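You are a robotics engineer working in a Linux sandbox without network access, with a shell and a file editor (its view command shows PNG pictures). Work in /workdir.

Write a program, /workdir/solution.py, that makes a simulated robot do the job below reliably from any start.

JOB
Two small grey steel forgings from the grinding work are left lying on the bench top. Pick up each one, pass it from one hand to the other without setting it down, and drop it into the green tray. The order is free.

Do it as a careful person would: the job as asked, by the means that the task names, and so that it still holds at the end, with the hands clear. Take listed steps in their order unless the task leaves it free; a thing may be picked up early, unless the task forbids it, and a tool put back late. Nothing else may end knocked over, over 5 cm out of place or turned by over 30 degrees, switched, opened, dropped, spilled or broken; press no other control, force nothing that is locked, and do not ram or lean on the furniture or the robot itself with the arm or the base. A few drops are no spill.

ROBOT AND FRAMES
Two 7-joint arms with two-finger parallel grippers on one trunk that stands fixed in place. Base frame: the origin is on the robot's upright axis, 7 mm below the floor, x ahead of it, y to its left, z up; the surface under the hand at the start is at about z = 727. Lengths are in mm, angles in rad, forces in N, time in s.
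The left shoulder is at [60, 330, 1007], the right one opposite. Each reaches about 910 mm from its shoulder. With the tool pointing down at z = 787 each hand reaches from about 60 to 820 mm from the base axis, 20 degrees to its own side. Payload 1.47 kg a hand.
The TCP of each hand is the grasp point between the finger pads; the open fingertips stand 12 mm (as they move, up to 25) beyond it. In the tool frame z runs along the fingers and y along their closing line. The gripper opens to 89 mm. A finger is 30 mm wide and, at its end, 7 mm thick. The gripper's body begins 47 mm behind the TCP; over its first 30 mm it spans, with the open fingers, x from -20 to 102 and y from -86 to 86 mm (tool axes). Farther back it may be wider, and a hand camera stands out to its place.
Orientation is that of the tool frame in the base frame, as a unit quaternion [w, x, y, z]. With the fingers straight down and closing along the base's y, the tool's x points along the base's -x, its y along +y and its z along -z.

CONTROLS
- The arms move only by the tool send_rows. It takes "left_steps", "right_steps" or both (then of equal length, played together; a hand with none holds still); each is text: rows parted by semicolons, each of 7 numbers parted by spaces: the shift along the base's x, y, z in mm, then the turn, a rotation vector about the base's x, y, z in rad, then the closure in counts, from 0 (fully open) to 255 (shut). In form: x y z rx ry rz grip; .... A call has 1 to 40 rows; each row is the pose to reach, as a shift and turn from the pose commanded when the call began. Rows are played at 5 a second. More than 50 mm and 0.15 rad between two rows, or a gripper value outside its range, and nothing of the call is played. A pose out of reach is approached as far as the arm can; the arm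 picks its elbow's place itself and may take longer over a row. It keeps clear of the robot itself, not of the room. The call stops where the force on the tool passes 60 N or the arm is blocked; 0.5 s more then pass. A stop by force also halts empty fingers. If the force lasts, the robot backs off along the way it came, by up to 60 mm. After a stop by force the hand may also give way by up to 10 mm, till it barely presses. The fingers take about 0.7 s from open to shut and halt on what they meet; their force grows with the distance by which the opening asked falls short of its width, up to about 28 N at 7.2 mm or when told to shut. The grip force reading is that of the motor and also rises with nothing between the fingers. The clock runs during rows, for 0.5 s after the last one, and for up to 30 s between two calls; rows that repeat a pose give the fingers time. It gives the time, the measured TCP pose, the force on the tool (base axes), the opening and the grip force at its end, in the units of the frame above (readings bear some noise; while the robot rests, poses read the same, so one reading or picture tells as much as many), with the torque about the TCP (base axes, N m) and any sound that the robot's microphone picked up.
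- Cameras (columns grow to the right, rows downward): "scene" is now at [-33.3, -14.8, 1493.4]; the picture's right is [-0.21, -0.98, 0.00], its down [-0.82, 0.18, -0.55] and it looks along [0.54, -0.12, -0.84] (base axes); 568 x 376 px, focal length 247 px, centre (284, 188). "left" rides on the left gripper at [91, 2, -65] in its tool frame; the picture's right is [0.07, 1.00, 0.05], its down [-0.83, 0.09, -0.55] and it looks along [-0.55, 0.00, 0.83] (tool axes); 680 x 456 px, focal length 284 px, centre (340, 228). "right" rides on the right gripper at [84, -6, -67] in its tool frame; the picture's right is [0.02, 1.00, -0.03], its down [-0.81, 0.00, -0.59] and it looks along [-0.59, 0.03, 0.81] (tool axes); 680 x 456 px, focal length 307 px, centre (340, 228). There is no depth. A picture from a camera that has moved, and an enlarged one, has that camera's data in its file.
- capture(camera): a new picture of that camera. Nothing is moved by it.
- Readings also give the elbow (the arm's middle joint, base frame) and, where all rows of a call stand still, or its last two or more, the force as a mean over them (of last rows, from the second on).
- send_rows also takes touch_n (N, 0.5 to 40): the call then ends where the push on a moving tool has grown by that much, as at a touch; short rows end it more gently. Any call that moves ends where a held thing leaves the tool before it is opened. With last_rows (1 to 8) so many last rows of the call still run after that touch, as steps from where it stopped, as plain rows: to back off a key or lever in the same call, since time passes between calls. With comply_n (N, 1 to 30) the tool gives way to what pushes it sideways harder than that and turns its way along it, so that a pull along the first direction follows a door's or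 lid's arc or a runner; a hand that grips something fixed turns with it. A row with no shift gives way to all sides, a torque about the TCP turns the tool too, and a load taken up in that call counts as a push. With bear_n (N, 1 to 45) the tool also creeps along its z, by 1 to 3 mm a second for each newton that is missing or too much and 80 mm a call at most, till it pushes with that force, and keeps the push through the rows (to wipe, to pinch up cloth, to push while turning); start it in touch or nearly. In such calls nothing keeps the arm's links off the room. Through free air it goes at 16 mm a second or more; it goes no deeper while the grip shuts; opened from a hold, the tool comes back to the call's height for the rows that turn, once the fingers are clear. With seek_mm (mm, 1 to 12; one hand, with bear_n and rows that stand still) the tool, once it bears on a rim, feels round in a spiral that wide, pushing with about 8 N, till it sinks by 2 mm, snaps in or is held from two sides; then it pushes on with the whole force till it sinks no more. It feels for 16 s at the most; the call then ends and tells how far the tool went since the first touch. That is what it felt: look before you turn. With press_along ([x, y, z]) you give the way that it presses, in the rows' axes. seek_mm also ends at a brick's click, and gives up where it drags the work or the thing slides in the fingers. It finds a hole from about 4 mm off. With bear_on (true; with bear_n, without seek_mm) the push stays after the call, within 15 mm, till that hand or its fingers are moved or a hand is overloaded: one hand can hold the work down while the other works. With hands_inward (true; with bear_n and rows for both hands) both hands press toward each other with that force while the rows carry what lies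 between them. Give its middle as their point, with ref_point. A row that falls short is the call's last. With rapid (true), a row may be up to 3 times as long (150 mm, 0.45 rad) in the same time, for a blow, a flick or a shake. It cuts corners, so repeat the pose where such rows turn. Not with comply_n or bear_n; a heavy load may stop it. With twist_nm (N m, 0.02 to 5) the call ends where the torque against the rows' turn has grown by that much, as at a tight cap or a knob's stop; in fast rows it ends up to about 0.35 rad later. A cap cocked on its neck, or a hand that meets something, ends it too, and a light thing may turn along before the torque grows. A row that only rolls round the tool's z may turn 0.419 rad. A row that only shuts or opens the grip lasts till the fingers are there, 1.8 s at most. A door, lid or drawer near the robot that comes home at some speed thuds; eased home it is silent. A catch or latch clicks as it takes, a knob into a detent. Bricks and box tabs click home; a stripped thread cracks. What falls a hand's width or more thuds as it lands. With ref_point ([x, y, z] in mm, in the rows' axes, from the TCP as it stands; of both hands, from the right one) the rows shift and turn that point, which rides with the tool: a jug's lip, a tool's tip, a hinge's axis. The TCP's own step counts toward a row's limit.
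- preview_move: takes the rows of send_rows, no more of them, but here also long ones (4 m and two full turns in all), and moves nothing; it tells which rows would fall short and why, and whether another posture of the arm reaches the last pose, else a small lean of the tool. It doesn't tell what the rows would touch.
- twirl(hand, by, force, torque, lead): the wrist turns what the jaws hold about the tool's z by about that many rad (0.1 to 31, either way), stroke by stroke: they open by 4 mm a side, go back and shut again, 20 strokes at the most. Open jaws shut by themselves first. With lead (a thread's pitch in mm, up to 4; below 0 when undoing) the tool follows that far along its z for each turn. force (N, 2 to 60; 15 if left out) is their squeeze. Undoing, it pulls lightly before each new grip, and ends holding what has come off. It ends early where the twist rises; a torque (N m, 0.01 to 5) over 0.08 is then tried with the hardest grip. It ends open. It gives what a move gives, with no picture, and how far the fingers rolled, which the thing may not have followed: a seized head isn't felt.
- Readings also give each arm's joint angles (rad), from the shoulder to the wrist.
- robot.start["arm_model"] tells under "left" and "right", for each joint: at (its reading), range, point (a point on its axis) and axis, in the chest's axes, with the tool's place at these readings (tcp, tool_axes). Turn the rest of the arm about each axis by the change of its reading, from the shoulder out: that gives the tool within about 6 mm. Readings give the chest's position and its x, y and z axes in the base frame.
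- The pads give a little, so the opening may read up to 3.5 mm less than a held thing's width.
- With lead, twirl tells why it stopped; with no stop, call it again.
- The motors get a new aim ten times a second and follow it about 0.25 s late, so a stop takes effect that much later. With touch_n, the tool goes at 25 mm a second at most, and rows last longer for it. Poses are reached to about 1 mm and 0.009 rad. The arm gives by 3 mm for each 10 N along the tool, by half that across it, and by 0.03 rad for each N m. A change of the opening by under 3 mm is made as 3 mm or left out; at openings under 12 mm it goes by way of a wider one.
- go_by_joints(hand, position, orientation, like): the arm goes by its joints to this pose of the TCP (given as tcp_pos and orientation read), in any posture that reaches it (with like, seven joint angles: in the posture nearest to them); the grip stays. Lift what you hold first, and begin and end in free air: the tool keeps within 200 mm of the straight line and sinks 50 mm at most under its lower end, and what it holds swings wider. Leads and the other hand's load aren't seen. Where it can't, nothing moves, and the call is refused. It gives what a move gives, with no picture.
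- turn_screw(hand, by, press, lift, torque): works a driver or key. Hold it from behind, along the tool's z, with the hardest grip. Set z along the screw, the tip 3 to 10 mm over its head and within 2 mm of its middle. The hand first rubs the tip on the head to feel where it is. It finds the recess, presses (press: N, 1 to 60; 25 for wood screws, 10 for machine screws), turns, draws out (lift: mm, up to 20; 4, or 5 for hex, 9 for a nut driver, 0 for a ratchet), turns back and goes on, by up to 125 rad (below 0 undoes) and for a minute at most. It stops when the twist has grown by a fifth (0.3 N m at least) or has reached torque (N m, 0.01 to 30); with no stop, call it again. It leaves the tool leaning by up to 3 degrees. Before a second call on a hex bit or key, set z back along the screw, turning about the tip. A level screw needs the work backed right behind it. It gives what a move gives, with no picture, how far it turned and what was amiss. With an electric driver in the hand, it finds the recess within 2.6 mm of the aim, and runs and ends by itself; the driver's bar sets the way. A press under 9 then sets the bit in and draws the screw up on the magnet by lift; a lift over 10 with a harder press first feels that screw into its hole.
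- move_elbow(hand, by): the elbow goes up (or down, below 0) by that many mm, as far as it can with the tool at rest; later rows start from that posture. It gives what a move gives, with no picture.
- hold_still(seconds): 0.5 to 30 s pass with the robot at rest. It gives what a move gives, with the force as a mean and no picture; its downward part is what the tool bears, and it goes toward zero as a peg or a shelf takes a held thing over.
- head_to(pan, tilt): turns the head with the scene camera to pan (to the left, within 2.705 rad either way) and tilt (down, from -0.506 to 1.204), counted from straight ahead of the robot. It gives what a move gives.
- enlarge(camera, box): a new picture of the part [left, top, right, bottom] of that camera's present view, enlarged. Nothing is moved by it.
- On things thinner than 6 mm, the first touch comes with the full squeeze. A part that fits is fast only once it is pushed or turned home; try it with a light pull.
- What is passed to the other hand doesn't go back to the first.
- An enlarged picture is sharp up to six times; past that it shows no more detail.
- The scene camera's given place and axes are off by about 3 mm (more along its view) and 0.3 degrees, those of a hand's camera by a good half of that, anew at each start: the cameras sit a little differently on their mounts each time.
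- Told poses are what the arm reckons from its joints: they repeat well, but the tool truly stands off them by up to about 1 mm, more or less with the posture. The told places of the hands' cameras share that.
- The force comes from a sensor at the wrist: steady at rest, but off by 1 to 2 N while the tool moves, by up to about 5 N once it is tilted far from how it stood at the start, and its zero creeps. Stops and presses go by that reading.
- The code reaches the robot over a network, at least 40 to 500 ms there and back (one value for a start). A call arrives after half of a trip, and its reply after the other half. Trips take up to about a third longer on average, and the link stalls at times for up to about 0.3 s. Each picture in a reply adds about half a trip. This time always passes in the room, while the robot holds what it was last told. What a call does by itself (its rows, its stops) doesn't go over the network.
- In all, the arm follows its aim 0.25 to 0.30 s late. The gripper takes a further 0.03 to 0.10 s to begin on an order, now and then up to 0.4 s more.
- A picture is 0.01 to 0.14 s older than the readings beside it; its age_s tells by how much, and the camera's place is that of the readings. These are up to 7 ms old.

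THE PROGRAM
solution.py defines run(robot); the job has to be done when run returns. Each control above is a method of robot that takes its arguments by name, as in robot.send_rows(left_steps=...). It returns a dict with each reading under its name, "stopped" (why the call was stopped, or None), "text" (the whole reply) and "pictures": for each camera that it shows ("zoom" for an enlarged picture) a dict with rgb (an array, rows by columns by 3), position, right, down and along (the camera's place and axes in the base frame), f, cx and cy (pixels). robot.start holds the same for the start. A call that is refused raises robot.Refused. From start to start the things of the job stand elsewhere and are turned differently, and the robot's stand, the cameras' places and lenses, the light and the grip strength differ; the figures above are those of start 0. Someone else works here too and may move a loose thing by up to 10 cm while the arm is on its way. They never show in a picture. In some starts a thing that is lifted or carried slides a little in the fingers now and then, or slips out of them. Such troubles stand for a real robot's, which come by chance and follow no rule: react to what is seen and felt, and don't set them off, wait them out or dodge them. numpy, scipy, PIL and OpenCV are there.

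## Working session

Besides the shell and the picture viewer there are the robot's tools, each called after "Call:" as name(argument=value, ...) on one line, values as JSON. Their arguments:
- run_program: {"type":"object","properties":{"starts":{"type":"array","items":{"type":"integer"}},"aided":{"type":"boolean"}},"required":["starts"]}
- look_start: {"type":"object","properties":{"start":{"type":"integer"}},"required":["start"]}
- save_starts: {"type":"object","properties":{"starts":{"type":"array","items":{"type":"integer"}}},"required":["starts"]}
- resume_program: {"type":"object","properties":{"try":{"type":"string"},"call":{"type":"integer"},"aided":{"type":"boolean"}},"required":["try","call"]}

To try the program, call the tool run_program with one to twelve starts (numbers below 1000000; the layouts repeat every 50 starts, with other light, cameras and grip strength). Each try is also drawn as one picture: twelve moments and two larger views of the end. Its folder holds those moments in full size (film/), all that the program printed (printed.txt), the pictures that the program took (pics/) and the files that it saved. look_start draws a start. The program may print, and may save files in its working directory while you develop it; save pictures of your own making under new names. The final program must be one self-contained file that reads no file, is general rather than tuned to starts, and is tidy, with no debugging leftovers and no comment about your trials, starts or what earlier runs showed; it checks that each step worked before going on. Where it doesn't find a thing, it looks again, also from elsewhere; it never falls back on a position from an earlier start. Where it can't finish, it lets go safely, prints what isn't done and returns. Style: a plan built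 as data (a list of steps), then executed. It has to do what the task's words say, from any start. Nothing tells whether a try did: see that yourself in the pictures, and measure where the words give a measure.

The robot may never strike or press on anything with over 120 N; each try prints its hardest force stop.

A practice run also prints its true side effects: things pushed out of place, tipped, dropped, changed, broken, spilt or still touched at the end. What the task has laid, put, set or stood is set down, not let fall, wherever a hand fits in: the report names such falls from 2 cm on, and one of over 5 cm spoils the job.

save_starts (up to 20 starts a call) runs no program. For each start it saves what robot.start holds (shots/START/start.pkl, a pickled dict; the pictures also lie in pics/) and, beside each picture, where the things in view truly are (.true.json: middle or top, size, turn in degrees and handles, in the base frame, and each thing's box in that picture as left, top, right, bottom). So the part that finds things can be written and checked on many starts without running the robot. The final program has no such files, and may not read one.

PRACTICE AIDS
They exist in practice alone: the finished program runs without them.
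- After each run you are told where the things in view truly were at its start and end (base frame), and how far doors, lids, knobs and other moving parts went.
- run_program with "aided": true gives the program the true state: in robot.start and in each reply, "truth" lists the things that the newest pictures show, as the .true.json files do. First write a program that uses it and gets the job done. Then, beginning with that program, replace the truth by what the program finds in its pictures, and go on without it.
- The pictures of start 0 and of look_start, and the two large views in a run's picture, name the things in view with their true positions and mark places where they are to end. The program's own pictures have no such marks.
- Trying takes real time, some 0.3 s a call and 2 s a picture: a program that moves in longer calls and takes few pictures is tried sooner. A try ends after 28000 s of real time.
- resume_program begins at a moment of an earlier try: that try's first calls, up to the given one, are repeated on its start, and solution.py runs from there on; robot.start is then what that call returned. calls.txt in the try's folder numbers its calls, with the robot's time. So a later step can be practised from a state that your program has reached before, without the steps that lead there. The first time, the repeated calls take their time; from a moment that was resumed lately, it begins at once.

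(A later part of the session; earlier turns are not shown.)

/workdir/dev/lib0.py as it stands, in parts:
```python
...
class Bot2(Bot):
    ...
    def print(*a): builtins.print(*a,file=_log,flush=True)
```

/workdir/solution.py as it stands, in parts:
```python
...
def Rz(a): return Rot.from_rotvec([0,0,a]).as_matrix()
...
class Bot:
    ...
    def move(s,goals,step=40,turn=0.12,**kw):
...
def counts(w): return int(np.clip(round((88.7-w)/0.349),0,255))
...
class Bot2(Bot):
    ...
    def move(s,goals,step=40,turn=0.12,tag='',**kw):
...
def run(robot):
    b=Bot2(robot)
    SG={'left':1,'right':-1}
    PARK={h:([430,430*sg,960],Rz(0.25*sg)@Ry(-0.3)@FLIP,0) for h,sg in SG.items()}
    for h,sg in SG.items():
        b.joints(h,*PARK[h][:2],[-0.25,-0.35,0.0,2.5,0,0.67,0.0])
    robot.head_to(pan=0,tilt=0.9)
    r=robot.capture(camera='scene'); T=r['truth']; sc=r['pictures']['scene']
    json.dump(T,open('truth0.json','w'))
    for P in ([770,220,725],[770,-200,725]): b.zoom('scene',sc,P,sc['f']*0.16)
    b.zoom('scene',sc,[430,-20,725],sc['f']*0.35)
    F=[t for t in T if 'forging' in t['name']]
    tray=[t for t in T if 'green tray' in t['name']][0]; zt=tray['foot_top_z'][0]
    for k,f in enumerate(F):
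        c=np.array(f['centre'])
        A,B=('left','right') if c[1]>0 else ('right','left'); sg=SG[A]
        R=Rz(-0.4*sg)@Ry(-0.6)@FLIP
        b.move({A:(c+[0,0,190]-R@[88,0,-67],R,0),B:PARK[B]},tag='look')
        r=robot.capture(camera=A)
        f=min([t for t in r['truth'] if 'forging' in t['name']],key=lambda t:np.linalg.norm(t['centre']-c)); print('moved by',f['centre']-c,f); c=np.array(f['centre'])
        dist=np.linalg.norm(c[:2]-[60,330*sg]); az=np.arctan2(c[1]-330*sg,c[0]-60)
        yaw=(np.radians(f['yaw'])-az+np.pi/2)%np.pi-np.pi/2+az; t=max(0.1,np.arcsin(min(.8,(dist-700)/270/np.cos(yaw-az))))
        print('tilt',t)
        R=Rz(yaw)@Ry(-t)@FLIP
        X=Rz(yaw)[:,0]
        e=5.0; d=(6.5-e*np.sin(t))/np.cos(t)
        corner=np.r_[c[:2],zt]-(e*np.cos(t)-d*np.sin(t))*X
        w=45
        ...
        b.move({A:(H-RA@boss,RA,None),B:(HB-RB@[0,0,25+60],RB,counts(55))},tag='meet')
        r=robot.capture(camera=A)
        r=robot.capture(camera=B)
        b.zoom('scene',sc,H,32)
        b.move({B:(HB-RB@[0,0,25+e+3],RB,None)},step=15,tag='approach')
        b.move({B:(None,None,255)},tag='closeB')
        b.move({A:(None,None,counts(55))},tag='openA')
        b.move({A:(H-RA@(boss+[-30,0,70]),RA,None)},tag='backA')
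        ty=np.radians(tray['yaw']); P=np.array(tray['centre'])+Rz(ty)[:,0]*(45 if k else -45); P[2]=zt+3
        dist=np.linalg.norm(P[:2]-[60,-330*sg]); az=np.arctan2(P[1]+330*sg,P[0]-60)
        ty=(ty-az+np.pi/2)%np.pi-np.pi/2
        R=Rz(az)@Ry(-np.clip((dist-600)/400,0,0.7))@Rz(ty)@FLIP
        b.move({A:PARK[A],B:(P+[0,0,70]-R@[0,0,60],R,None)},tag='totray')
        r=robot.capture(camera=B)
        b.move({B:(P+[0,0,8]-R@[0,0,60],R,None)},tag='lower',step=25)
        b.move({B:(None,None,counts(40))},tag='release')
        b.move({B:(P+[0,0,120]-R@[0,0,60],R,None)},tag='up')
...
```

View /tmp/m.png

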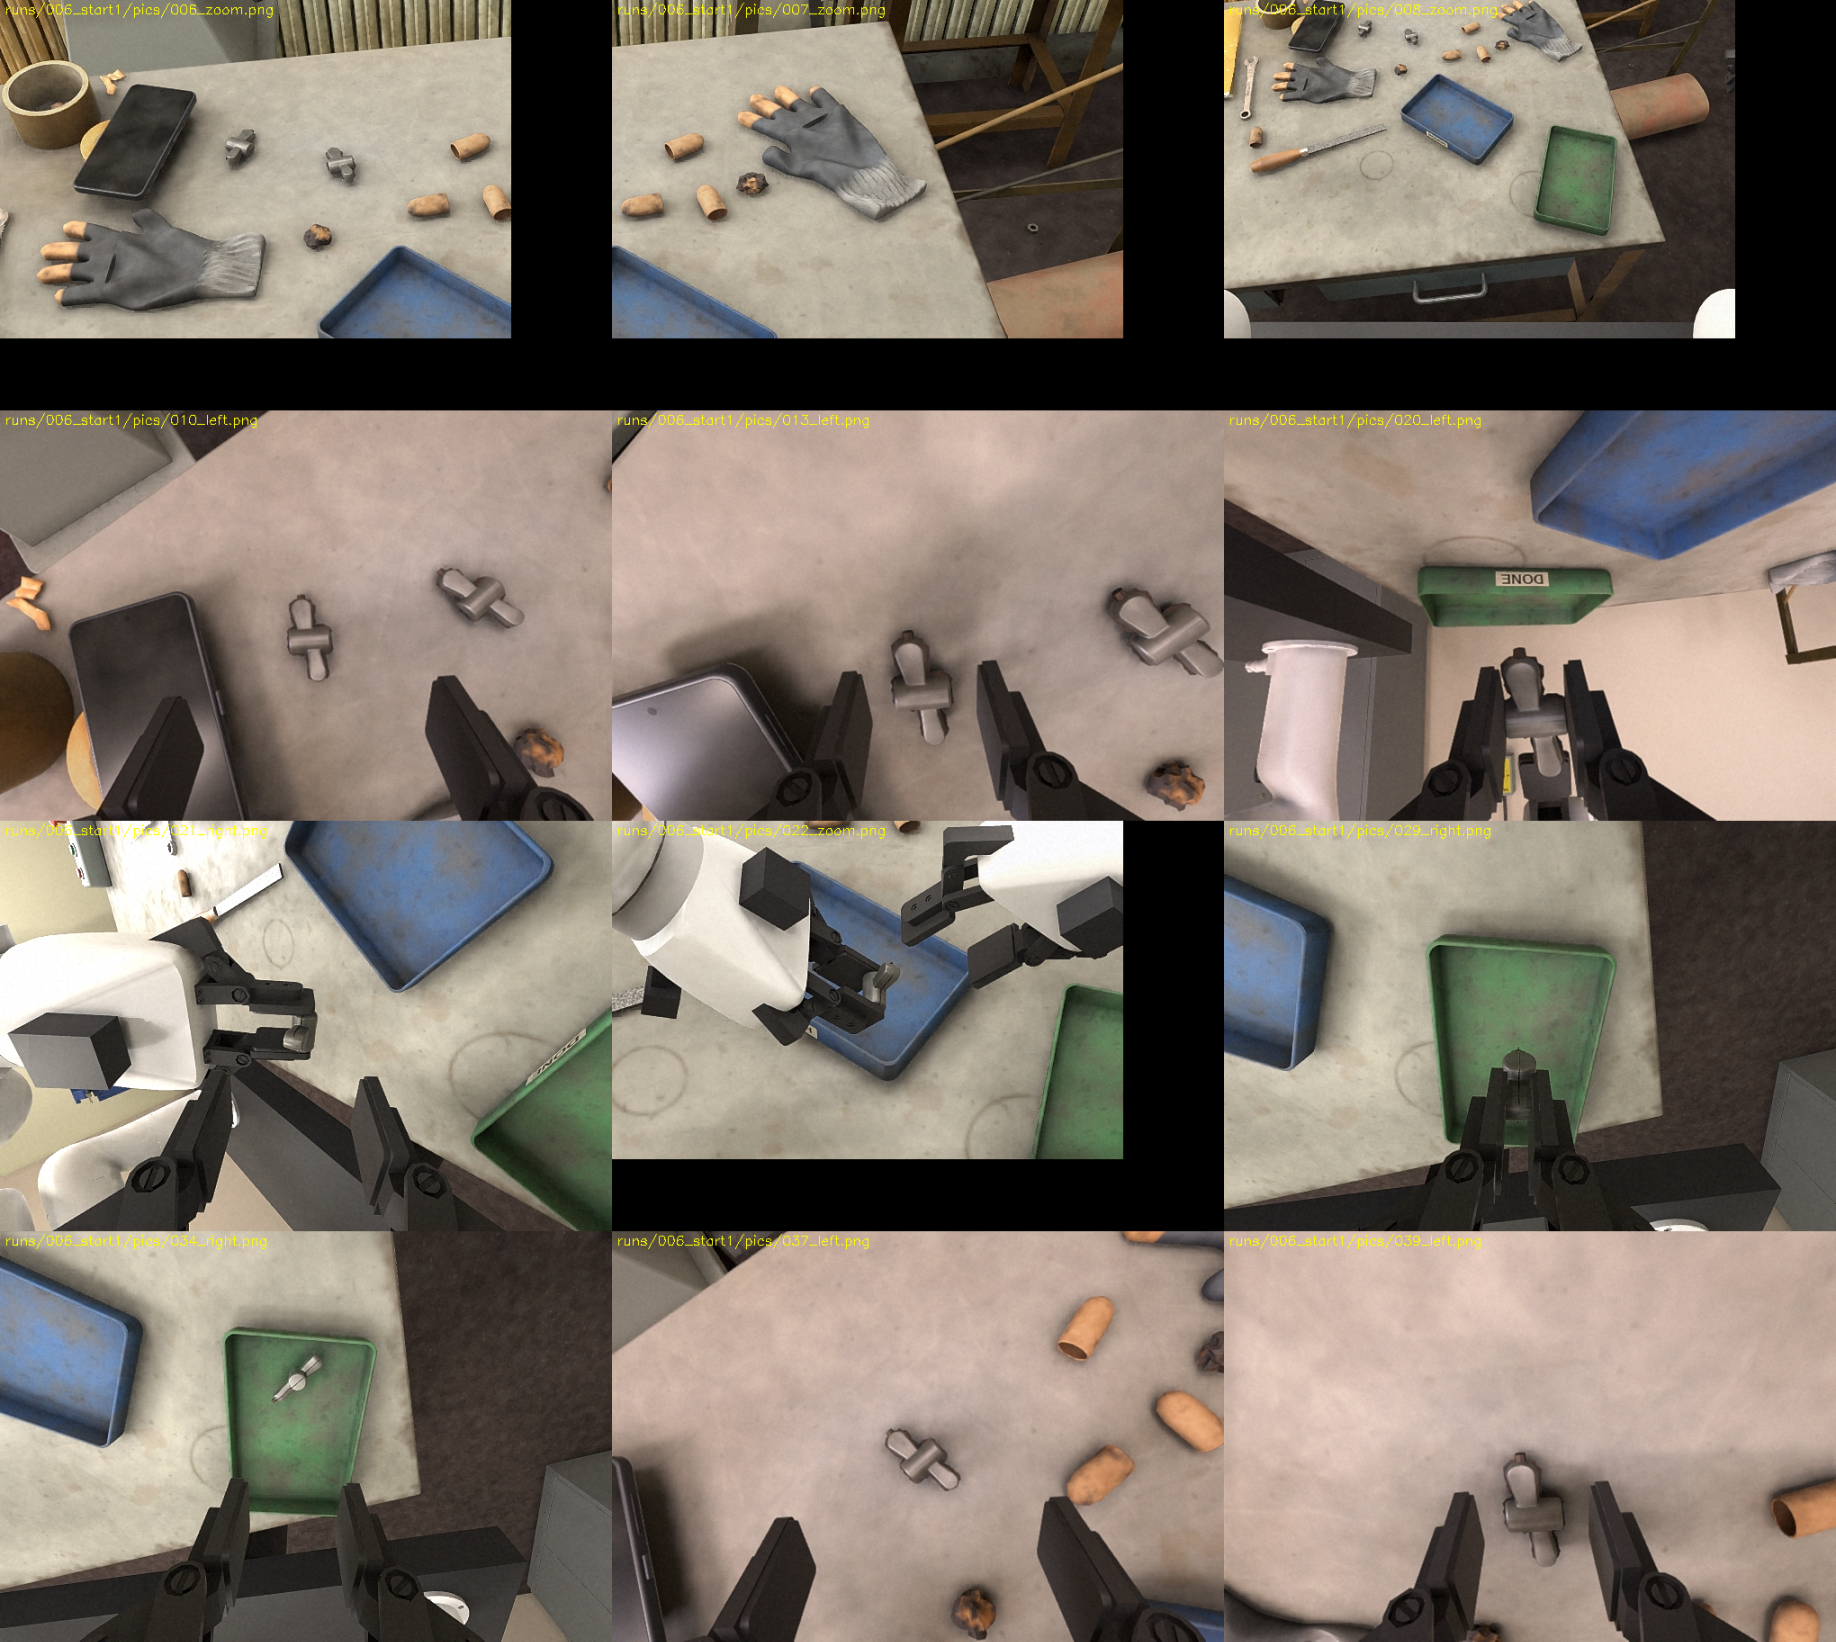

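```bash
cd /workdir && python3 - <<'E'
s=open('solution.py').read()
s=s.replace("f=min([t for t in r['truth'] if 'forging' in t['name']],","f=min([t for t in r['truth'] if 'forging' in t['name']] or [f],")
s=s.replace("    json.dump(T,open","    if not T: T=robot.start['truth']\n    json.dump(T,open")
i=s.index("        ty=np.radians(tray['yaw'])")
s=s[:i]+'''        tray=([t for t in robot.capture(camera='scene')['truth'] if 'green tray' in t['name']] or [tray])[0]
        ty=np.radians(tray['yaw']); P=np.array(tray['centre'])+Rz(ty)[:,0]*(40 if k else -40); P[2]=zt+3
        R=RB; P[:2]+=RB[:2,2]*26
        b.move({A:PARK[A],B:(P+[0,0,70]-R@[0,0,60],R,None)},tag='totray')
        r=robot.capture(camera=B)
        b.move({B:(P+[0,0,8]-R@[0,0,60],R,None)},tag='lower',step=25)
        b.move({B:(None,None,counts(40))},tag='release')
        b.move({B:(P+[0,0,8]-R@[0,0,90],R,None)},tag='back')
        b.move({B:(P+[0,0,120]-R@[0,0,60],R,None)},tag='up')
        r=robot.capture(camera=B)
'''
open('solution.py','w').write(s)
E
```

```text
(no output)
```

Call:
run_program(starts=[7,9,10,11,12,13,14,15,16,18], aided=true)

```text
start 7: the program ran to its end; ended at 64 s after 53 calls; force stops 0; side effects: none; picture: runs/007_start7/film.png
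truly, at the start (base frame, mm): rocker forging middle [768.0, 163.0, 731.0], turned -26.0 degrees; green tray for ground parts middle [285.0, -4.0, 738.0], turned 109.0 degrees; rocker forging middle [738.0, 66.0, 731.0], turned 4.0 degrees; flat file middle [482.0, 196.0, 731.0], turned -131.0 degrees; taped finger guard middle [519.0, 378.0, 732.0], turned -44.0 degrees; blue tray for rough parts middle [513.0, -29.0, 738.0], turned -92.0 degrees; left work glove middle [637.0, 262.0, 730.0]; blackened wad of tape middle [591.0, 128.0, 732.0], turned -68.0 degrees; taped finger guard middle [619.0, -48.0, 732.0], turned 65.0 degrees; blackened wad of tape middle [672.0, -128.0, 733.0], turned -95.0 degrees; spanner middle [661.0, 416.0, 727.0], turned 0.0 degrees; taped finger guard middle [694.0, -74.0, 732.0], turned -10.0 degrees; taped finger guard middle [687.0, -9.0, 732.0], turned -95.0 degrees; right work glove middle [706.0, -219.0, 730.0]; mobile phone middle [794.0, 268.0, 752.0], turned -113.0 degrees; orange tape roll middle [802.0, 291.0, 736.0], turned -95.0 degrees
truly, at the end (base frame, mm): rocker forging middle [301.0, -47.0, 735.0], turned 89.0 degrees; green tray for ground parts middle [285.0, -4.0, 738.0], turned 109.0 degrees; rocker forging middle [279.0, 23.0, 735.0], turned 87.0 degrees; taped finger guard middle [519.0, 378.0, 732.0], turned -44.0 degrees; blue tray for rough parts middle [513.0, -29.0, 738.0], turned -92.0 degrees; right bench drawer middle [364.0, 61.0, 614.0], slid to 0.0 (shut 0.0, open 280.0); flat file middle [482.0, 196.0, 731.0], turned -131.0 degrees; spanner middle [661.0, 416.0, 727.0], turned 0.0 degrees; left work glove middle [637.0, 262.0, 730.0]; left bench drawer middle [412.0, 589.0, 614.0], slid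 to 0.0 (shut 0.0, open 280.0); taped finger guard middle [619.0, -48.0, 732.0], turned 65.0 degrees; folded lime sack middle [773.0, 537.0, 728.0], its own corners [[637.0, 622.0, 724.0], [637.0, 621.0, 726.0], [639.0, 620.0, 728.0], [640.0, 622.0, 731.0]], 26% lying open; taped finger guard middle [687.0, -9.0, 732.0], turned -95.0 degrees
truly, parts that move: left bench drawer slides from 0 (shut) to 280 (open) mm: 0 at the start, 0 to 0 on the way, 0 at the end; phone side key slides from 0 (shut) to 1 (open) mm: -0 at the start, -0 to -0 on the way, -0 at the end; right bench drawer slides from 0 (shut) to 280 (open) mm: 0 at the start, 0 to 0 on the way, 0 at the end

start 9: the program ran to its end; ended at 74 s after 53 calls; force stops 0; side effects: none; picture: runs/007_start9/film.png
truly, at the start (base frame, mm): rocker forging middle [816.0, 166.0, 727.0], turned -44.0 degrees; green tray for ground parts middle [445.0, -181.0, 733.0], turned -87.0 degrees; rocker forging middle [778.0, 67.0, 727.0], turned 14.0 degrees; flat file middle [482.0, 221.0, 727.0], turned -58.0 degrees; taped finger guard middle [525.0, 331.0, 727.0], turned -7.0 degrees; left work glove middle [642.0, 240.0, 725.0]; blue tray for rough parts middle [588.0, -37.0, 733.0], turned -84.0 degrees; blackened wad of tape middle [687.0, 111.0, 727.0], turned -73.0 degrees; spanner middle [634.0, 382.0, 723.0], turned 2.0 degrees; taped finger guard middle [707.0, -102.0, 727.0], turned 42.0 degrees
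truly, at the end (base frame, mm): rocker forging middle [442.0, -144.0, 731.0], turned 83.0 degrees; green tray for ground parts middle [445.0, -181.0, 733.0], turned -87.0 degrees; rocker forging middle [447.0, -227.0, 731.0], turned 80.0 degrees; taped finger guard middle [525.0, 331.0, 727.0], turned -7.0 degrees; flat file middle [482.0, 221.0, 727.0], turned -58.0 degrees; blue tray for rough parts middle [588.0, -37.0, 733.0], turned -84.0 degrees; spanner middle [634.0, 382.0, 723.0], turned 2.0 degrees; taped finger guard middle [707.0, -102.0, 727.0], turned 42.0 degrees; blackened wad of tape middle [750.0, -136.0, 728.0], turned -84.0 degrees; taped finger guard middle [697.0, -42.0, 727.0], turned 118.0 degrees; right bench drawer middle [412.0, -9.0, 609.0], slid to 0.0 (shut 0.0, open 280.0); left bench drawer middle [359.0, 518.0, 609.0], slid to 0.0 (shut 0.0, open 280.0); left work glove middle [642.0, 240.0, 725.0]; right work glove middle [801.0, -219.0, 725.0]; folded lime sack middle [723.0, 537.0, 723.0], its own corners [[574.0, 594.0, 720.0], [574.0, 592.0, 721.0], [576.0, 592.0, 724.0], [577.0, 594.0, 726.0]], 26% lying open; taped finger guard middle [808.0, -82.0, 727.0], turned -89.0 degrees
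truly, parts that move: left bench drawer slides from 0 (shut) to 280 (open) mm: 0 at the start, 0 to 0 on the way, 0 at the end; phone side key slides from 0 (shut) to 1 (open) mm: -0 at the start, -0 to -0 on the way, -0 at the end; right bench drawer slides from 0 (shut) to 280 (open) mm: 0 at the start, 0 to 0 on the way, 0 at the end

start 10: the program ran to its end; ended at 87 s after 53 calls; force stops 0; side effects: none; picture: runs/007_start10/film.png
truly, at the start (base frame, mm): rocker forging middle [759.0, 139.0, 719.0], turned -51.0 degrees; green tray for ground parts middle [323.0, -57.0, 725.0], turned -179.0 degrees; rocker forging middle [712.0, 35.0, 719.0], turned 10.0 degrees; blue tray for rough parts middle [513.0, -53.0, 725.0], turned -89.0 degrees; flat file middle [424.0, 183.0, 719.0], turned -44.0 degrees; taped finger guard middle [621.0, -79.0, 719.0], turned 70.0 degrees; taped finger guard middle [642.0, -126.0, 719.0], turned 21.0 degrees; taped finger guard middle [486.0, 339.0, 719.0], turned -20.0 degrees; blackened wad of tape middle [668.0, -165.0, 720.0], turned -89.0 degrees; left work glove middle [590.0, 219.0, 718.0]; blackened wad of tape middle [638.0, 33.0, 719.0], turned -147.0 degrees; right work glove middle [711.0, -252.0, 718.0]; taped finger guard middle [730.0, -82.0, 719.0], turned -26.0 degrees; spanner middle [619.0, 369.0, 715.0], turned -9.0 degrees; right bench drawer middle [341.0, -12.0, 601.0], slid to 0.0 (shut 0.0, open 280.0)
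truly, at the end (base frame, mm): rocker forging middle [371.0, -67.0, 723.0], turned 71.0 degrees; green tray for ground parts middle [323.0, -57.0, 725.0], turned -179.0 degrees; rocker forging middle [288.0, -67.0, 723.0], turned 90.0 degrees; taped finger guard middle [486.0, 339.0, 719.0], turned -20.0 degrees; blue tray for rough parts middle [513.0, -53.0, 725.0], turned -89.0 degrees; right bench drawer middle [341.0, -12.0, 601.0], slid to 0.0 (shut 0.0, open 280.0); spanner middle [619.0, 369.0, 715.0], turned -9.0 degrees; flat file middle [424.0, 183.0, 719.0], turned -44.0 degrees; left work glove middle [590.0, 219.0, 718.0]; folded lime sack middle [694.0, 507.0, 715.0], its own corners [[551.0, 576.0, 712.0], [550.0, 575.0, 714.0], [552.0, 575.0, 716.0], [554.0, 576.0, 718.0]], 26% lying open; taped finger guard middle [621.0, -79.0, 719.0], turned 70.0 degrees; left bench drawer middle [330.0, 518.0, 601.0], slid to 0.0 (shut 0.0, open 280.0); taped finger guard middle [642.0, -126.0, 719.0], turned 21.0 degrees; blackened wad of tape middle [638.0, 33.0, 719.0], turned -147.0 degrees; blackened wad of tape middle [668.0, -165.0, 720.0], turned -89.0 degrees; mobile phone middle [746.0, 242.0, 740.0], turned -106.0 degrees
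truly, parts that move: right bench drawer slides from 0 (shut) to 280 (open) mm: 0 at the start, 0 to 0 on the way, 0 at the end; left bench drawer slides from 0 (shut) to 280 (open) mm: 0 at the start, 0 to 0 on the way, 0 at the end; red stop button on the bench box slides from 0 (shut) to 4 (open) mm: -0 at the start, -0 to -0 on the way, -0 at the end; phone side key slides from 0 (shut) to 1 (open) mm: -0 at the start, -0 to -0 on the way, -0 at the end

start 11: the program ran to its end; ended at 67 s after 53 calls; force stops 0; side effects: none; picture: runs/007_start11/film.png
truly, at the start (base frame, mm): rocker forging middle [774.0, 182.0, 732.0], turned -43.0 degrees; green tray for ground parts middle [530.0, -229.0, 739.0], turned 88.0 degrees; rocker forging middle [733.0, 92.0, 732.0], turned 11.0 degrees; flat file middle [453.0, 293.0, 732.0], turned -78.0 degrees; taped finger guard middle [528.0, 311.0, 733.0], turned -21.0 degrees; blue tray for rough parts middle [504.0, -9.0, 739.0], turned -92.0 degrees; left work glove middle [608.0, 275.0, 731.0]; taped finger guard middle [653.0, -69.0, 733.0], turned 4.0 degrees; blackened wad of tape middle [653.0, 106.0, 733.0], turned -128.0 degrees; blackened wad of tape middle [690.0, -108.0, 734.0], turned -88.0 degrees; taped finger guard middle [670.0, -4.0, 733.0], turned 53.0 degrees; right work glove middle [734.0, -195.0, 731.0]
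truly, at the end (base frame, mm): rocker forging middle [533.0, -276.0, 736.0], turned 83.0 degrees; green tray for ground parts middle [530.0, -229.0, 739.0], turned 88.0 degrees; rocker forging middle [532.0, -192.0, 736.0], turned 90.0 degrees; flat file middle [453.0, 293.0, 732.0], turned -78.0 degrees; taped finger guard middle [653.0, -69.0, 733.0], turned 4.0 degrees; blackened wad of tape middle [690.0, -108.0, 734.0], turned -88.0 degrees; right work glove middle [734.0, -195.0, 731.0]; blue tray for rough parts middle [504.0, -9.0, 739.0], turned -92.0 degrees; taped finger guard middle [528.0, 311.0, 733.0], turned -21.0 degrees; taped finger guard middle [670.0, -4.0, 733.0], turned 53.0 degrees; spanner middle [630.0, 420.0, 729.0], turned 6.0 degrees; taped finger guard middle [754.0, -45.0, 733.0], turned -61.0 degrees; left work glove middle [608.0, 275.0, 731.0]; blackened wad of tape middle [653.0, 106.0, 733.0], turned -128.0 degrees; left bench drawer middle [346.0, 572.0, 615.0], slid to 0.0 (shut 0.0, open 280.0); folded lime sack middle [711.0, 565.0, 729.0], its own corners [[566.0, 632.0, 726.0], [566.0, 631.0, 727.0], [568.0, 631.0, 730.0], [569.0, 632.0, 732.0]], 26% lying open
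truly, parts that move: left bench drawer slides from 0 (shut) to 280 (open) mm: 0 at the start, 0 to 0 on the way, 0 at the end; phone side key slides from 0 (shut) to 1 (open) mm: -0 at the start, -0 to -0 on the way, -0 at the end; right bench drawer slides from 0 (shut) to 280 (open) mm: 0 at the start, 0 to 0 on the way, 0 at the end

start 12: the program ran to its end; ended at 71 s after 53 calls; force stops 0; side effects: none; picture: runs/007_start12/film.png
truly, at the start (base frame, mm): rocker forging middle [812.0, 162.0, 728.0], turned -42.0 degrees; green tray for ground parts middle [337.0, -68.0, 734.0], turned -70.0 degrees; rocker forging middle [771.0, 72.0, 728.0], turned 11.0 degrees; flat file middle [498.0, 169.0, 728.0], turned -122.0 degrees; left work glove middle [646.0, 254.0, 727.0]; taped finger guard middle [494.0, 359.0, 729.0], turned 19.0 degrees; spanner middle [661.0, 390.0, 724.0], turned -2.0 degrees; blackened wad of tape middle [683.0, 95.0, 728.0], turned -134.0 degrees; mobile phone middle [802.0, 280.0, 749.0], turned -106.0 degrees; blue tray for rough parts middle [559.0, -47.0, 734.0], turned -86.0 degrees; orange tape roll middle [806.0, 303.0, 732.0], turned -88.0 degrees; taped finger guard middle [666.0, -6.0, 729.0], turned 92.0 degrees; taped finger guard middle [684.0, -105.0, 729.0], turned -19.0 degrees; brown tape roll middle [869.0, 378.0, 744.0], turned -88.0 degrees; blackened wad of tape middle [729.0, -129.0, 729.0], turned -88.0 degrees; folded lime sack middle [747.0, 544.0, 724.0], its own corners [[602.0, 611.0, 721.0], [602.0, 610.0, 723.0], [604.0, 609.0, 725.0], [605.0, 611.0, 728.0]], 26% lying open
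truly, at the end (base frame, mm): rocker forging middle [324.0, -36.0, 732.0], turned 87.0 degrees; green tray for ground parts middle [337.0, -68.0, 734.0], turned -70.0 degrees; rocker forging middle [355.0, -114.0, 732.0], turned 87.0 degrees; taped finger guard middle [494.0, 359.0, 729.0], turned 19.0 degrees; blue tray for rough parts middle [559.0, -47.0, 734.0], turned -86.0 degrees; right bench drawer middle [400.0, 20.0, 611.0], slid to 0.0 (shut 0.0, open 280.0); flat file middle [498.0, 169.0, 728.0], turned -122.0 degrees; spanner middle [661.0, 390.0, 724.0], turned -2.0 degrees; left work glove middle [646.0, 254.0, 727.0]; taped finger guard middle [684.0, -105.0, 729.0], turned -19.0 degrees; left bench drawer middle [382.0, 550.0, 611.0], slid to 0.0 (shut 0.0, open 280.0); taped finger guard middle [666.0, -6.0, 729.0], turned 92.0 degrees; blackened wad of tape middle [729.0, -129.0, 729.0], turned -88.0 degrees; folded lime sack middle [747.0, 544.0, 724.0], its own corners [[602.0, 611.0, 721.0], [602.0, 610.0, 723.0], [604.0, 609.0, 725.0], [605.0, 611.0, 728.0]], 26% lying open; blackened wad of tape middle [683.0, 95.0, 728.0], turned -134.0 degrees
truly, parts that move: left bench drawer slides from 0 (shut) to 280 (open) mm: 0 at the start, 0 to 0 on the way, 0 at the end; right bench drawer slides from 0 (shut) to 280 (open) mm: 0 at the start, 0 to 0 on the way, 0 at the end

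start 13: the program ran to its end; ended at 71 s after 53 calls; force stops 0; side effects: none; picture: runs/007_start13/film.png
truly, at the start (base frame, mm): rocker forging middle [758.0, 157.0, 723.0], turned -48.0 degrees; green tray for ground parts middle [359.0, -92.0, 730.0], turned 91.0 degrees; rocker forging middle [743.0, 62.0, 723.0], turned 15.0 degrees; left work glove middle [607.0, 236.0, 722.0]; flat file middle [423.0, 186.0, 724.0], turned -131.0 degrees; taped finger guard middle [469.0, 338.0, 724.0], turned 4.0 degrees; blackened wad of tape middle [576.0, 101.0, 724.0], turned -83.0 degrees; spanner middle [578.0, 380.0, 720.0], turned -6.0 degrees; mobile phone middle [761.0, 271.0, 744.0], turned -102.0 degrees; blue tray for rough parts middle [540.0, -99.0, 730.0], turned -69.0 degrees; orange tape roll middle [764.0, 295.0, 728.0], turned -84.0 degrees; taped finger guard middle [680.0, -24.0, 724.0], turned 105.0 degrees; taped finger guard middle [656.0, -94.0, 724.0], turned 25.0 degrees; brown tape roll middle [821.0, 374.0, 740.0], turned -84.0 degrees; blackened wad of tape middle [714.0, -141.0, 725.0], turned -84.0 degrees; folded lime sack middle [689.0, 532.0, 720.0], its own corners [[540.0, 589.0, 717.0], [540.0, 588.0, 718.0], [542.0, 588.0, 721.0], [543.0, 590.0, 723.0]], 26% lying open
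truly, at the end (base frame, mm): rocker forging middle [363.0, -127.0, 727.0], turned 93.0 degrees; green tray for ground parts middle [359.0, -92.0, 730.0], turned 91.0 degrees; rocker forging middle [360.0, -46.0, 727.0], turned 97.0 degrees; blue tray for rough parts middle [540.0, -99.0, 730.0], turned -69.0 degrees; taped finger guard middle [469.0, 338.0, 724.0], turned 4.0 degrees; right bench drawer middle [376.0, -13.0, 606.0], slid to 0.0 (shut 0.0, open 280.0); spanner middle [578.0, 380.0, 720.0], turned -6.0 degrees; flat file middle [423.0, 186.0, 724.0], turned -131.0 degrees; taped finger guard middle [656.0, -94.0, 724.0], turned 25.0 degrees; left work glove middle [607.0, 236.0, 722.0]; taped finger guard middle [680.0, -24.0, 724.0], turned 105.0 degrees; folded lime sack middle [689.0, 532.0, 720.0], its own corners [[540.0, 589.0, 717.0], [540.0, 588.0, 718.0], [542.0, 588.0, 721.0], [543.0, 590.0, 723.0]], 26% lying open; left bench drawer middle [325.0, 515.0, 606.0], slid to 0.0 (shut 0.0, open 280.0); blackened wad of tape middle [714.0, -141.0, 725.0], turned -84.0 degrees; mobile phone middle [761.0, 271.0, 744.0], turned -102.0 degrees; taped finger guard middle [769.0, -114.0, 724.0], turned -91.0 degrees
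truly, parts that move: left bench drawer slides from 0 (shut) to 280 (open) mm: 0 at the start, 0 to 0 on the way, 0 at the end; red stop button on the bench box slides from 0 (shut) to 4 (open) mm: -0 at the start, -0 to -0 on the way, -0 at the end; phone side key slides from 0 (shut) to 1 (open) mm: -0 at the start, -0 to -0 on the way, -0 at the end; right bench drawer slides from 0 (shut) to 280 (open) mm: 0 at the start, 0 to 0 on the way, 0 at the end

start 14: the program ran to its end; ended at 64 s after 53 calls; force stops 0; side effects: none; picture: runs/007_start14/film.png
truly, at the start (base frame, mm): rocker forging middle [743.0, 190.0, 734.0], turned -43.0 degrees; green tray for ground parts middle [318.0, 90.0, 741.0], turned 101.0 degrees; rocker forging middle [719.0, 95.0, 734.0], turned 10.0 degrees; flat file middle [440.0, 244.0, 735.0], turned -63.0 degrees; blue tray for rough parts middle [498.0, -29.0, 741.0], turned -116.0 degrees; taped finger guard middle [500.0, 349.0, 735.0], turned -57.0 degrees; left work glove middle [594.0, 277.0, 733.0]; taped finger guard middle [636.0, -78.0, 735.0], turned 15.0 degrees; blackened wad of tape middle [560.0, 104.0, 735.0], turned -63.0 degrees; taped finger guard middle [629.0, -9.0, 735.0], turned 28.0 degrees; spanner middle [531.0, 432.0, 731.0], turned 3.0 degrees; blackened wad of tape middle [676.0, -106.0, 736.0], turned -88.0 degrees; right work glove middle [720.0, -193.0, 733.0]; phone side key middle [750.0, 262.0, 755.0], slid to -0.0 (shut 0.0, open 1.0); mobile phone middle [750.0, 302.0, 755.0], turned -106.0 degrees; orange tape roll middle [755.0, 326.0, 739.0], turned -88.0 degrees
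truly, at the end (base frame, mm): rocker forging middle [332.0, 41.0, 738.0], turned 88.0 degrees; green tray for ground parts middle [318.0, 90.0, 741.0], turned 101.0 degrees; rocker forging middle [310.0, 127.0, 738.0], turned 92.0 degrees; taped finger guard middle [500.0, 349.0, 735.0], turned -57.0 degrees; spanner middle [531.0, 432.0, 731.0], turned 3.0 degrees; flat file middle [440.0, 244.0, 735.0], turned -63.0 degrees; blue tray for rough parts middle [498.0, -29.0, 741.0], turned -116.0 degrees; right bench drawer middle [348.0, 45.0, 617.0], slid to 0.0 (shut 0.0, open 280.0); blackened wad of tape middle [560.0, 104.0, 735.0], turned -63.0 degrees; left work glove middle [594.0, 277.0, 733.0]; taped finger guard middle [629.0, -9.0, 735.0], turned 28.0 degrees; folded lime sack middle [697.0, 567.0, 731.0], its own corners [[552.0, 634.0, 728.0], [552.0, 633.0, 729.0], [554.0, 633.0, 732.0], [555.0, 635.0, 734.0]], 26% lying open; left bench drawer middle [332.0, 575.0, 617.0], slid to 0.0 (shut 0.0, open 280.0); mobile phone middle [750.0, 302.0, 755.0], turned -106.0 degrees; taped finger guard middle [636.0, -78.0, 735.0], turned 15.0 degrees; brown tape roll middle [810.0, 407.0, 751.0], turned -77.0 degrees
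truly, parts that move: phone side key slides from 0 (shut) to 1 (open) mm: -0 at the start, -0 to -0 on the way, -0 at the end; left bench drawer slides from 0 (shut) to 280 (open) mm: 0 at the start, 0 to 0 on the way, 0 at the end; right bench drawer slides from 0 (shut) to 280 (open) mm: 0 at the start, 0 to 0 on the way, 0 at the end

start 15: the program ran to its end; ended at 69 s after 53 calls; force stops 0; side effects: none; picture: runs/007_start15/film.png
truly, at the start (base frame, mm): rocker forging middle [802.0, 202.0, 737.0], turned -32.0 degrees; green tray for ground parts middle [560.0, -196.0, 744.0], turned 177.0 degrees; rocker forging middle [762.0, 98.0, 737.0], turned 12.0 degrees; flat file middle [504.0, 285.0, 737.0], turned -73.0 degrees; taped finger guard middle [544.0, 361.0, 738.0], turned -23.0 degrees; left work glove middle [632.0, 277.0, 736.0]; blue tray for rough parts middle [510.0, 15.0, 744.0], turned -140.0 degrees; taped finger guard middle [627.0, -70.0, 738.0], turned 98.0 degrees; spanner middle [622.0, 426.0, 734.0], turned 3.0 degrees; blackened wad of tape middle [684.0, 125.0, 738.0], turned -95.0 degrees; taped finger guard middle [698.0, -65.0, 738.0], turned 23.0 degrees; mobile phone middle [787.0, 307.0, 758.0], turned -104.0 degrees; blackened wad of tape middle [725.0, -103.0, 739.0], turned -87.0 degrees; orange tape roll middle [791.0, 331.0, 742.0], turned -87.0 degrees; right work glove middle [772.0, -189.0, 736.0]
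truly, at the end (base frame, mm): rocker forging middle [604.0, -212.0, 741.0], turned 87.0 degrees; green tray for ground parts middle [560.0, -196.0, 744.0], turned 177.0 degrees; rocker forging middle [521.0, -200.0, 741.0], turned 86.0 degrees; taped finger guard middle [627.0, -70.0, 738.0], turned 98.0 degrees; flat file middle [504.0, 285.0, 737.0], turned -73.0 degrees; taped finger guard middle [544.0, 361.0, 738.0], turned -23.0 degrees; blue tray for rough parts middle [510.0, 15.0, 744.0], turned -140.0 degrees; blackened wad of tape middle [725.0, -103.0, 739.0], turned -87.0 degrees; taped finger guard middle [698.0, -65.0, 738.0], turned 23.0 degrees; spanner middle [622.0, 426.0, 734.0], turned 3.0 degrees; right work glove middle [772.0, -189.0, 736.0]; left work glove middle [632.0, 277.0, 736.0]; taped finger guard middle [746.0, 16.0, 738.0], turned -76.0 degrees; left bench drawer middle [361.0, 567.0, 620.0], slid to 0.0 (shut 0.0, open 280.0); right bench drawer middle [392.0, 37.0, 620.0], slid to 0.0 (shut 0.0, open 280.0); folded lime sack middle [726.0, 570.0, 734.0], its own corners [[579.0, 633.0, 731.0], [579.0, 632.0, 732.0], [581.0, 632.0, 735.0], [582.0, 633.0, 737.0]], 26% lying open
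truly, parts that move: left bench drawer slides from 0 (shut) to 280 (open) mm: 0 at the start, 0 to 0 on the way, 0 at the end; phone side key slides from 0 (shut) to 1 (open) mm: -0 at the start, -0 to -0 on the way, -0 at the end; right bench drawer slides from 0 (shut) to 280 (open) mm: 0 at the start, 0 to 0 on the way, 0 at the end

start 16: the program ran to its end; ended at 61 s after 53 calls; force stops 0; side effects: none; picture: runs/007_start16/film.png
truly, at the start (base frame, mm): rocker forging middle [761.0, 173.0, 727.0], turned -33.0 degrees; green tray for ground parts middle [299.0, -23.0, 734.0], turned 70.0 degrees; rocker forging middle [740.0, 71.0, 727.0], turned 13.0 degrees; flat file middle [492.0, 235.0, 727.0], turned -84.0 degrees; blue tray for rough parts middle [534.0, -54.0, 734.0], turned -91.0 degrees; taped finger guard middle [527.0, 302.0, 728.0], turned 22.0 degrees; left work glove middle [609.0, 248.0, 726.0]; taped finger guard middle [654.0, -50.0, 728.0], turned 93.0 degrees; taped finger guard middle [679.0, -93.0, 728.0], turned 24.0 degrees; spanner middle [640.0, 391.0, 723.0], turned 4.0 degrees; blackened wad of tape middle [649.0, 123.0, 728.0], turned -105.0 degrees; blackened wad of tape middle [707.0, -131.0, 729.0], turned -86.0 degrees; mobile phone middle [763.0, 280.0, 748.0], turned -103.0 degrees; taped finger guard middle [759.0, -91.0, 728.0], turned -72.0 degrees; right bench drawer middle [372.0, 5.0, 610.0], slid to 0.0 (shut 0.0, open 280.0); orange tape roll middle [767.0, 304.0, 732.0], turned -86.0 degrees
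truly, at the end (base frame, mm): rocker forging middle [285.0, -72.0, 731.0], turned 83.0 degrees; green tray for ground parts middle [299.0, -23.0, 734.0], turned 70.0 degrees; rocker forging middle [318.0, 1.0, 731.0], turned 89.0 degrees; blue tray for rough parts middle [534.0, -54.0, 734.0], turned -91.0 degrees; flat file middle [492.0, 235.0, 727.0], turned -84.0 degrees; taped finger guard middle [527.0, 302.0, 728.0], turned 22.0 degrees; right bench drawer middle [372.0, 5.0, 610.0], slid to 0.0 (shut 0.0, open 280.0); spanner middle [640.0, 391.0, 723.0], turned 4.0 degrees; left work glove middle [609.0, 248.0, 726.0]; folded lime sack middle [698.0, 542.0, 724.0], its own corners [[551.0, 603.0, 720.0], [551.0, 602.0, 722.0], [553.0, 602.0, 725.0], [554.0, 604.0, 727.0]], 26% lying open; left bench drawer middle [334.0, 534.0, 610.0], slid to 0.0 (shut 0.0, open 280.0); taped finger guard middle [654.0, -50.0, 728.0], turned 93.0 degrees; taped finger guard middle [679.0, -93.0, 728.0], turned 24.0 degrees; mobile phone middle [763.0, 280.0, 748.0], turned -103.0 degrees; blackened wad of tape middle [707.0, -131.0, 729.0], turned -86.0 degrees
truly, parts that move: right bench drawer slides from 0 (shut) to 280 (open) mm: 0 at the start, 0 to 0 on the way, 0 at the end; left bench drawer slides from 0 (shut) to 280 (open) mm: 0 at the start, 0 to 0 on the way, 0 at the end; phone side key slides from 0 (shut) to 1 (open) mm: -0 at the start, -0 to -0 on the way, -0 at the end

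start 18: the program ran to its end; ended at 66 s after 53 calls; force stops 0; side effects: none; picture: runs/007_start18/film.png
truly, at the start (base frame, mm): rocker forging middle [788.0, 80.0, 720.0], turned -60.0 degrees; green tray for ground parts middle [321.0, -5.0, 726.0], turned 11.0 degrees; rocker forging middle [737.0, -16.0, 720.0], turned 3.0 degrees; blue tray for rough parts middle [529.0, -80.0, 726.0], turned -96.0 degrees; flat file middle [509.0, 193.0, 720.0], turned -82.0 degrees; taped finger guard middle [619.0, -104.0, 720.0], turned 78.0 degrees; taped finger guard middle [567.0, 273.0, 720.0], turned -18.0 degrees; taped finger guard middle [660.0, -157.0, 720.0], turned -3.0 degrees; blackened wad of tape middle [668.0, -209.0, 721.0], turned -96.0 degrees; left work glove middle [637.0, 181.0, 719.0]; right work glove middle [701.0, -301.0, 719.0]; taped finger guard middle [740.0, -177.0, 720.0], turned -60.0 degrees; blackened wad of tape middle [657.0, 30.0, 720.0], turned -120.0 degrees
truly, at the end (base frame, mm): rocker forging middle [281.0, -23.0, 724.0], turned 87.0 degrees; green tray for ground parts middle [321.0, -5.0, 726.0], turned 11.0 degrees; rocker forging middle [357.0, 23.0, 724.0], turned -93.0 degrees; blue tray for rough parts middle [529.0, -80.0, 726.0], turned -96.0 degrees; right bench drawer middle [362.0, -17.0, 603.0], slid to 0.0 (shut 0.0, open 280.0); flat file middle [509.0, 193.0, 720.0], turned -82.0 degrees; taped finger guard middle [619.0, -104.0, 720.0], turned 78.0 degrees; blackened wad of tape middle [657.0, 30.0, 720.0], turned -120.0 degrees; left work glove middle [637.0, 181.0, 719.0]; right work glove middle [701.0, -301.0, 719.0]; taped finger guard middle [660.0, -157.0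, 720.0], turned -3.0 degrees; blackened wad of tape middle [668.0, -209.0, 721.0], turned -96.0 degrees
truly, parts that move: left bench drawer slides from 0 (shut) to 280 (open) mm: 0 at the start, 0 to 0 on the way, 0 at the end; phone side key slides from 0 (shut) to 1 (open) mm: -0 at the start, -0 to -0 on the way, -0 at the end; right bench drawer slides from 0 (shut) to 280 (open) mm: 0 at the start, 0 to 0 on the way, 0 at the end
```

```bash
cd /workdir; cat > dev/slides.py <<'E'
import sys,re,numpy as np
for d in sys.argv[1:]:
    L=open(d+'/log.txt').read().split('\n')
    tag=None; out=[]; last={}
    for l in L:
        if l.startswith('moved by') and '[0. 0. 0.]' not in l: out.append(l[:40])
        m=re.match(r'^[\d.]+ (\w+) (\w+) \[(.*?)\] ([\d.]+) (.*?) w ',l)
        if m:
            tag=m[1]
            if m[5].strip() or np.linalg.norm(np.array(m[3].split(),float))>6: out.append(l[:150])
            continue
        m=re.match(r'^ +in (\w+) \[(.*)\] (\S+) (\S+)',l)
        if m:
            v=np.array(m[2].split(),float)
            if tag in('lift','meet','approach','backA','totray','lower') and m[1] in last and last[m[1]][0] in ('close','lift','meet','openA','backA','totray') and np.linalg.norm(v-last[m[1]][1])>1.8: out.append(f'{tag} {m[1]} {last[m[1]][1]}->{v} {m[3]} {m[4]}')
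            last[m[1]]=(tag,v)
            if tag=='backA': out.append(f'B{v[2]}')
    print(d,out)
E
python3 dev/slides.py runs/007*
```

```text
runs/007_start10 ['B33.2', 'meet left [-9.5  1.8 13.5]->[-9.2  0.4 18.7] 90.0 58', 'B33.7']
runs/007_start11 ['meet left [-8.5 -0.5 18.5]->[-8.  -0.4 21. ] 91.0 59', 'B33.4', 'totray right [ 1.3 -0.3 33.4]->[ 3.3 -0.7 34.5] 85.0 45', 'B32.2']
runs/007_start12 ['meet left [-10.6   0.4  19. ]->[-10.7  -0.8  22.2] 90.0 69', 'B36.1', 'B34.7', 'totray right [-1.3  0.1 34.7]->[ 4.2  0.6 36.5] 84.0 46']
runs/007_start13 ['lift left [-9.8 -0.  19.5]->[-10.3  -0.2  21.5] -48.0 7', 'meet left [-10.3  -0.2  21.5]->[-8.5 -0.1 20.3] 90.0 58', 'B34.9', 'B34.2']
runs/007_start14 ['B32.7', 'meet left [-10.3  -0.3  18.5]->[-9.4  0.2 21.4] 90.0 58', 'B33.9']
runs/007_start15 ['B32.3', 'B34.9']
runs/007_start16 ['meet left [-9.5  0.7 19.1]->[-9.7 -1.2 18.5] 90.0 58', 'B32.9', 'meet left [-9.8  0.9 19.4]->[-8.8 -0.8 19. ] 90.0 59', 'B34.4']
runs/007_start18 ['B37.1', 'approach left [-5.3  0.1 11.2]->[ 0.9 -5.3 30.9] -90.0 62', 'B30.3']
runs/007_start7 ['B34.2', 'B33.2']
runs/007_start9 ['meet left [-10.2  -0.4  19.2]->[-9.2  0.4 21.3] 90.0 71', 'B39.7', 'B38.9']
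```

```bash
cd /workdir && for s in 10 11 12 18; do echo == $s; grep -v '^       T' runs/007_start$s/log.txt | awk '/^ +in/{printf "%s\n",last " " $0; next}{last=$1" "$2}' | grep -vE 'above|down|release|back ' | tr -s ' ' | paste - - ; done; grep -A2 -E 'close |lift' runs/007_start10/log.txt | tail -7; cat runs/007_start10/calls.txt | tr '\n' ';'
```

```text
== 10
29.7 meet in left [-9.8 1.2 18.9] 90.0 59	33.5 approach in left [-9.8 1. 18.8] 90.0 59
33.5 approach in right [ 1.5 4.8 32.8] 90.0 59	35.0 closeB in left [-10.9 0.7 18. ] 90.0 46
35.0 closeB in right [ 0.9 -0.4 32.5] 90.0 46	36.3 openA in left [-9.5 1.8 13.5] 90.0 46
36.3 openA in right [ 1.3 -0.8 33.2] 90.0 46	37.8 backA in right [ 1.2 -0.8 33.2] 90.0 46
42.4 totray in right [ 0.7 0.2 33.2] 90.0 46	44.6 lower in right [ 1. -0.1 32.6] 90.0 46
66.9 meet in left [-9.2 0.4 18.7] 90.0 58	70.4 approach in left [-9.5 1.1 18. ] 90.0 58
70.4 approach in right [ 0.8 3.5 33.3] 90.0 58	72.0 closeB in left [-9.9 0.8 17.7] 90.0 47
72.0 closeB in right [ 1. -0.1 33.9] 90.0 47	73.5 openA in left [-10. 0.9 15.2] 90.0 46
73.5 openA in right [ 1.1 0.1 33.6] 90.0 46	75.1 backA in right [ 1. 0. 33.7] 90.0 46
79.5 totray in right [ 1.2 -0.2 33.4] 90.0 46	81.6 lower in right [ 1.7 -0. 33.9] 90.0 46
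== 11
18.3 close in left [-9. -1. 19.2] -43.0 7	19.5 lift in left [-8.5 -0.5 18.5] -43.0 7
24.3 meet in left [-8. -0.4 21. ] 91.0 59	25.9 approach in left [-7.5 -0.2 21.5] 90.0 59
25.9 approach in right [ 0.7 5.7 33.9] 90.0 59	27.1 closeB in left [-7.7 -0.1 20.4] 90.0 58
27.1 closeB in right [ 1. 3.4 33.6] 90.0 58	28.3 openA in left [-7. -0.2 15.6] 90.0 44
28.3 openA in right [ 1.2 -0.3 33.3] 90.0 44	30.0 backA in right [ 1.3 -0.3 33.4] 90.0 44
33.6 totray in right [ 3.3 -0.7 34.5] 85.0 45	34.9 lower in right [ 3.5 0.2 34.4] 84.0 45
48.8 close in left [-9.7 -1.4 20. ] 11.0 7	50.1 lift in left [-10.4 -0.8 20. ] 11.0 7
53.7 meet in left [-10.1 0.4 19.8] 89.0 58	55.3 approach in left [-10.2 -0. 19.7] 89.0 58
55.3 approach in right [-0.9 4.8 32.2] 89.0 58	56.5 closeB in left [-10.3 -0.1 20. ] 89.0 56
56.5 closeB in right [-0.8 3.6 32.5] 89.0 56	57.6 openA in left [-10.8 0.2 14.8] 89.0 44
57.6 openA in right [-0.5 -0.3 31.4] 89.0 44	58.6 backA in right [-0.6 -0.9 32.2] 89.0 44
62.2 totray in right [-0.2 -0.3 32.1] 89.0 44	63.6 lower in right [-0.5 0.2 32.2] 89.0 44
== 12
18.2 close in left [-10.2 0.1 19.7] -42.0 7	20.2 lift in left [-10.6 0.4 19. ] -42.0 7
25.9 meet in left [-10.7 -0.8 22.2] 90.0 69	28.1 approach in left [-10.8 -0.6 22. ] 90.0 69
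28.1 approach in right [ 0.1 9.9 32.2] 90.0 69	29.4 closeB in left [-10.4 -0.8 22.5] 90.0 68
29.4 closeB in right [-0.3 7.1 32.8] 90.0 68	30.6 openA in left [-6.6 -0.9 11.9] 89.0 44
30.6 openA in right [ 0.2 -0.1 36.1] 89.0 44	31.7 backA in right [ 0.1 0. 36.1] 89.0 44
35.5 totray in right [ 0.6 -0.5 35.6] 89.0 44	37.0 lower in right [ 0.7 -0.5 36.3] 89.0 44
49.9 close in left [-10. 0.3 19.1] 11.0 7	51.4 lift in left [-9.4 0.5 19.5] 11.0 7
55.2 meet in left [-8.4 -0.5 19.4] 90.0 66	57.4 approach in left [-8.5 -0.3 19.3] 90.0 66
57.4 approach in right [-1.4 6.7 34. ] 90.0 66	58.6 closeB in left [-8.6 -0.3 19.1] 90.0 66
58.6 closeB in right [-1.1 6. 34.3] 90.0 66	59.9 openA in left [-7.9 -0.4 12.8] 89.0 45
59.9 openA in right [-1.3 -0.1 34.9] 89.0 45	61.8 backA in right [-1.3 0.1 34.7] 89.0 45
65.5 totray in right [ 4.2 0.6 36.5] 84.0 46	67.0 lower in right [ 4.5 0.3 36.6] 84.0 46
== 18
16.5 close in left [-9.6 -0. 19. ] -60.0 7	18.5 lift in left [-9.7 -0.1 18.9] -60.0 7
24.5 meet in left [-10.5 0.2 19.2] 90.0 72	26.1 approach in left [-10.7 0.2 19.2] 90.0 72
26.1 approach in right [ 0.1 8.2 32.7] 90.0 72	27.3 closeB in left [-10.2 0.4 19.7] 90.0 72
27.3 closeB in right [-0.2 8.4 32.9] 90.0 72	28.4 openA in left [-5.3 0.1 11.2] 89.0 45
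28.4 openA in right [-0.1 -0.1 37.1] 89.0 45	29.4 backA in right [-0.1 0.1 37.1] 89.0 45
32.9 totray in right [ 0.3 0. 36.7] 89.0 45	34.2 lower in right [-0.5 0. 36.8] 89.0 45
46.3 close in right [-10.2 0.5 19.8] 3.0 7	47.5 lift in right [-10. 0.7 20.2] 3.0 7
52.0 meet in right [-10.4 -0. 20.2] -90.0 62	53.6 approach in left [ 0.9 -5.3 30.9] -90.0 62
53.6 approach in right [-10.4 -0.1 20.2] -90.0 62	55.6 closeB in left [ 0.8 -4.1 31.1] -90.0 62
55.6 closeB in right [-10.3 0.2 19.3] -90.0 62	56.6 openA in left [ 1. -0.5 30.2] -90.0 46
56.6 openA in right [-10.8 -0.1 14.1] -90.0 46	57.6 backA in left [ 1. -0.3 30.3] -90.0 46
61.0 totray in left [ 0.7 -0. 30.3] -90.0 46	62.3 lower in left [ 0.8 0.2 30.5] -90.0 46
29.7 meet left [-0.2 -0.2  0. ] 0.003  w 25.9 54.8 F [0.1, 1.4, 0.0] [-0.4, -0.5, -0.3] []
--
61.4 close left [-0.4 -0.2 -0.1] 0.003  w 25.9 88.3 F [-0.2, 0.2, 0.5] [0.0, -0.1, -0.2] []
       T []
63.1 lift left [-0.3 -0.1  0.3] 0.003  w 25.9 88.3 F [0.1, 0.2, -0.5] [0.0, -0.3, 0.1] []
       T []
66.9 meet left [-0.5  0.2 -0.5] 0.005  w 25.9 55.6 F [0.4, 1.6, -0.1] [-0.3, -0.2, 0.0] []
1 3.7 s go_by_joints;2 7.7 s go_by_joints;3 9.2 s head_to;4 9.6 s capture;5 10.2 s enlarge;6 10.8 s enlarge;7 11.5 s enlarge;8 15.6 s send_rows;9 16.0 s capture;10 18.3 s send_rows;11 18.8 s capture;12 21.3 s send_rows;13 22.6 s send_rows;14 24.4 s send_rows;15 29.7 s send_rows;16 30.1 s capture;17 30.8 s capture;18 31.5 s enlarge;19 33.5 s send_rows;20 35.0 s send_rows;21 36.3 s send_rows;22 37.8 s send_rows;23 38.2 s capture;24 42.4 s send_rows;25 42.9 s capture;26 44.6 s send_rows;27 46.1 s send_rows;28 47.4 s send_rows;29 48.9 s send_rows;30 49.3 s capture;31 54.0 s send_rows;32 54.4 s capture;33 56.9 s send_rows;34 57.3 s capture;35 59.8 s send_rows;36 61.4 s send_rows;37 63.1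 s send_rows;38 66.9 s send_rows;39 67.2 s capture;40 67.8 s capture;41 68.5 s enlarge;42 70.4 s send_rows;43 72.0 s send_rows;44 73.5 s send_rows;45 75.1 s send_rows;46 75.5 s capture;47 79.5 s send_rows;48 80.0 s capture;49 81.6 s send_rows;50 83.2 s send_rows;51 84.3 s send_rows;52 86.0 s send_rows;53 86.4 s capture;
```

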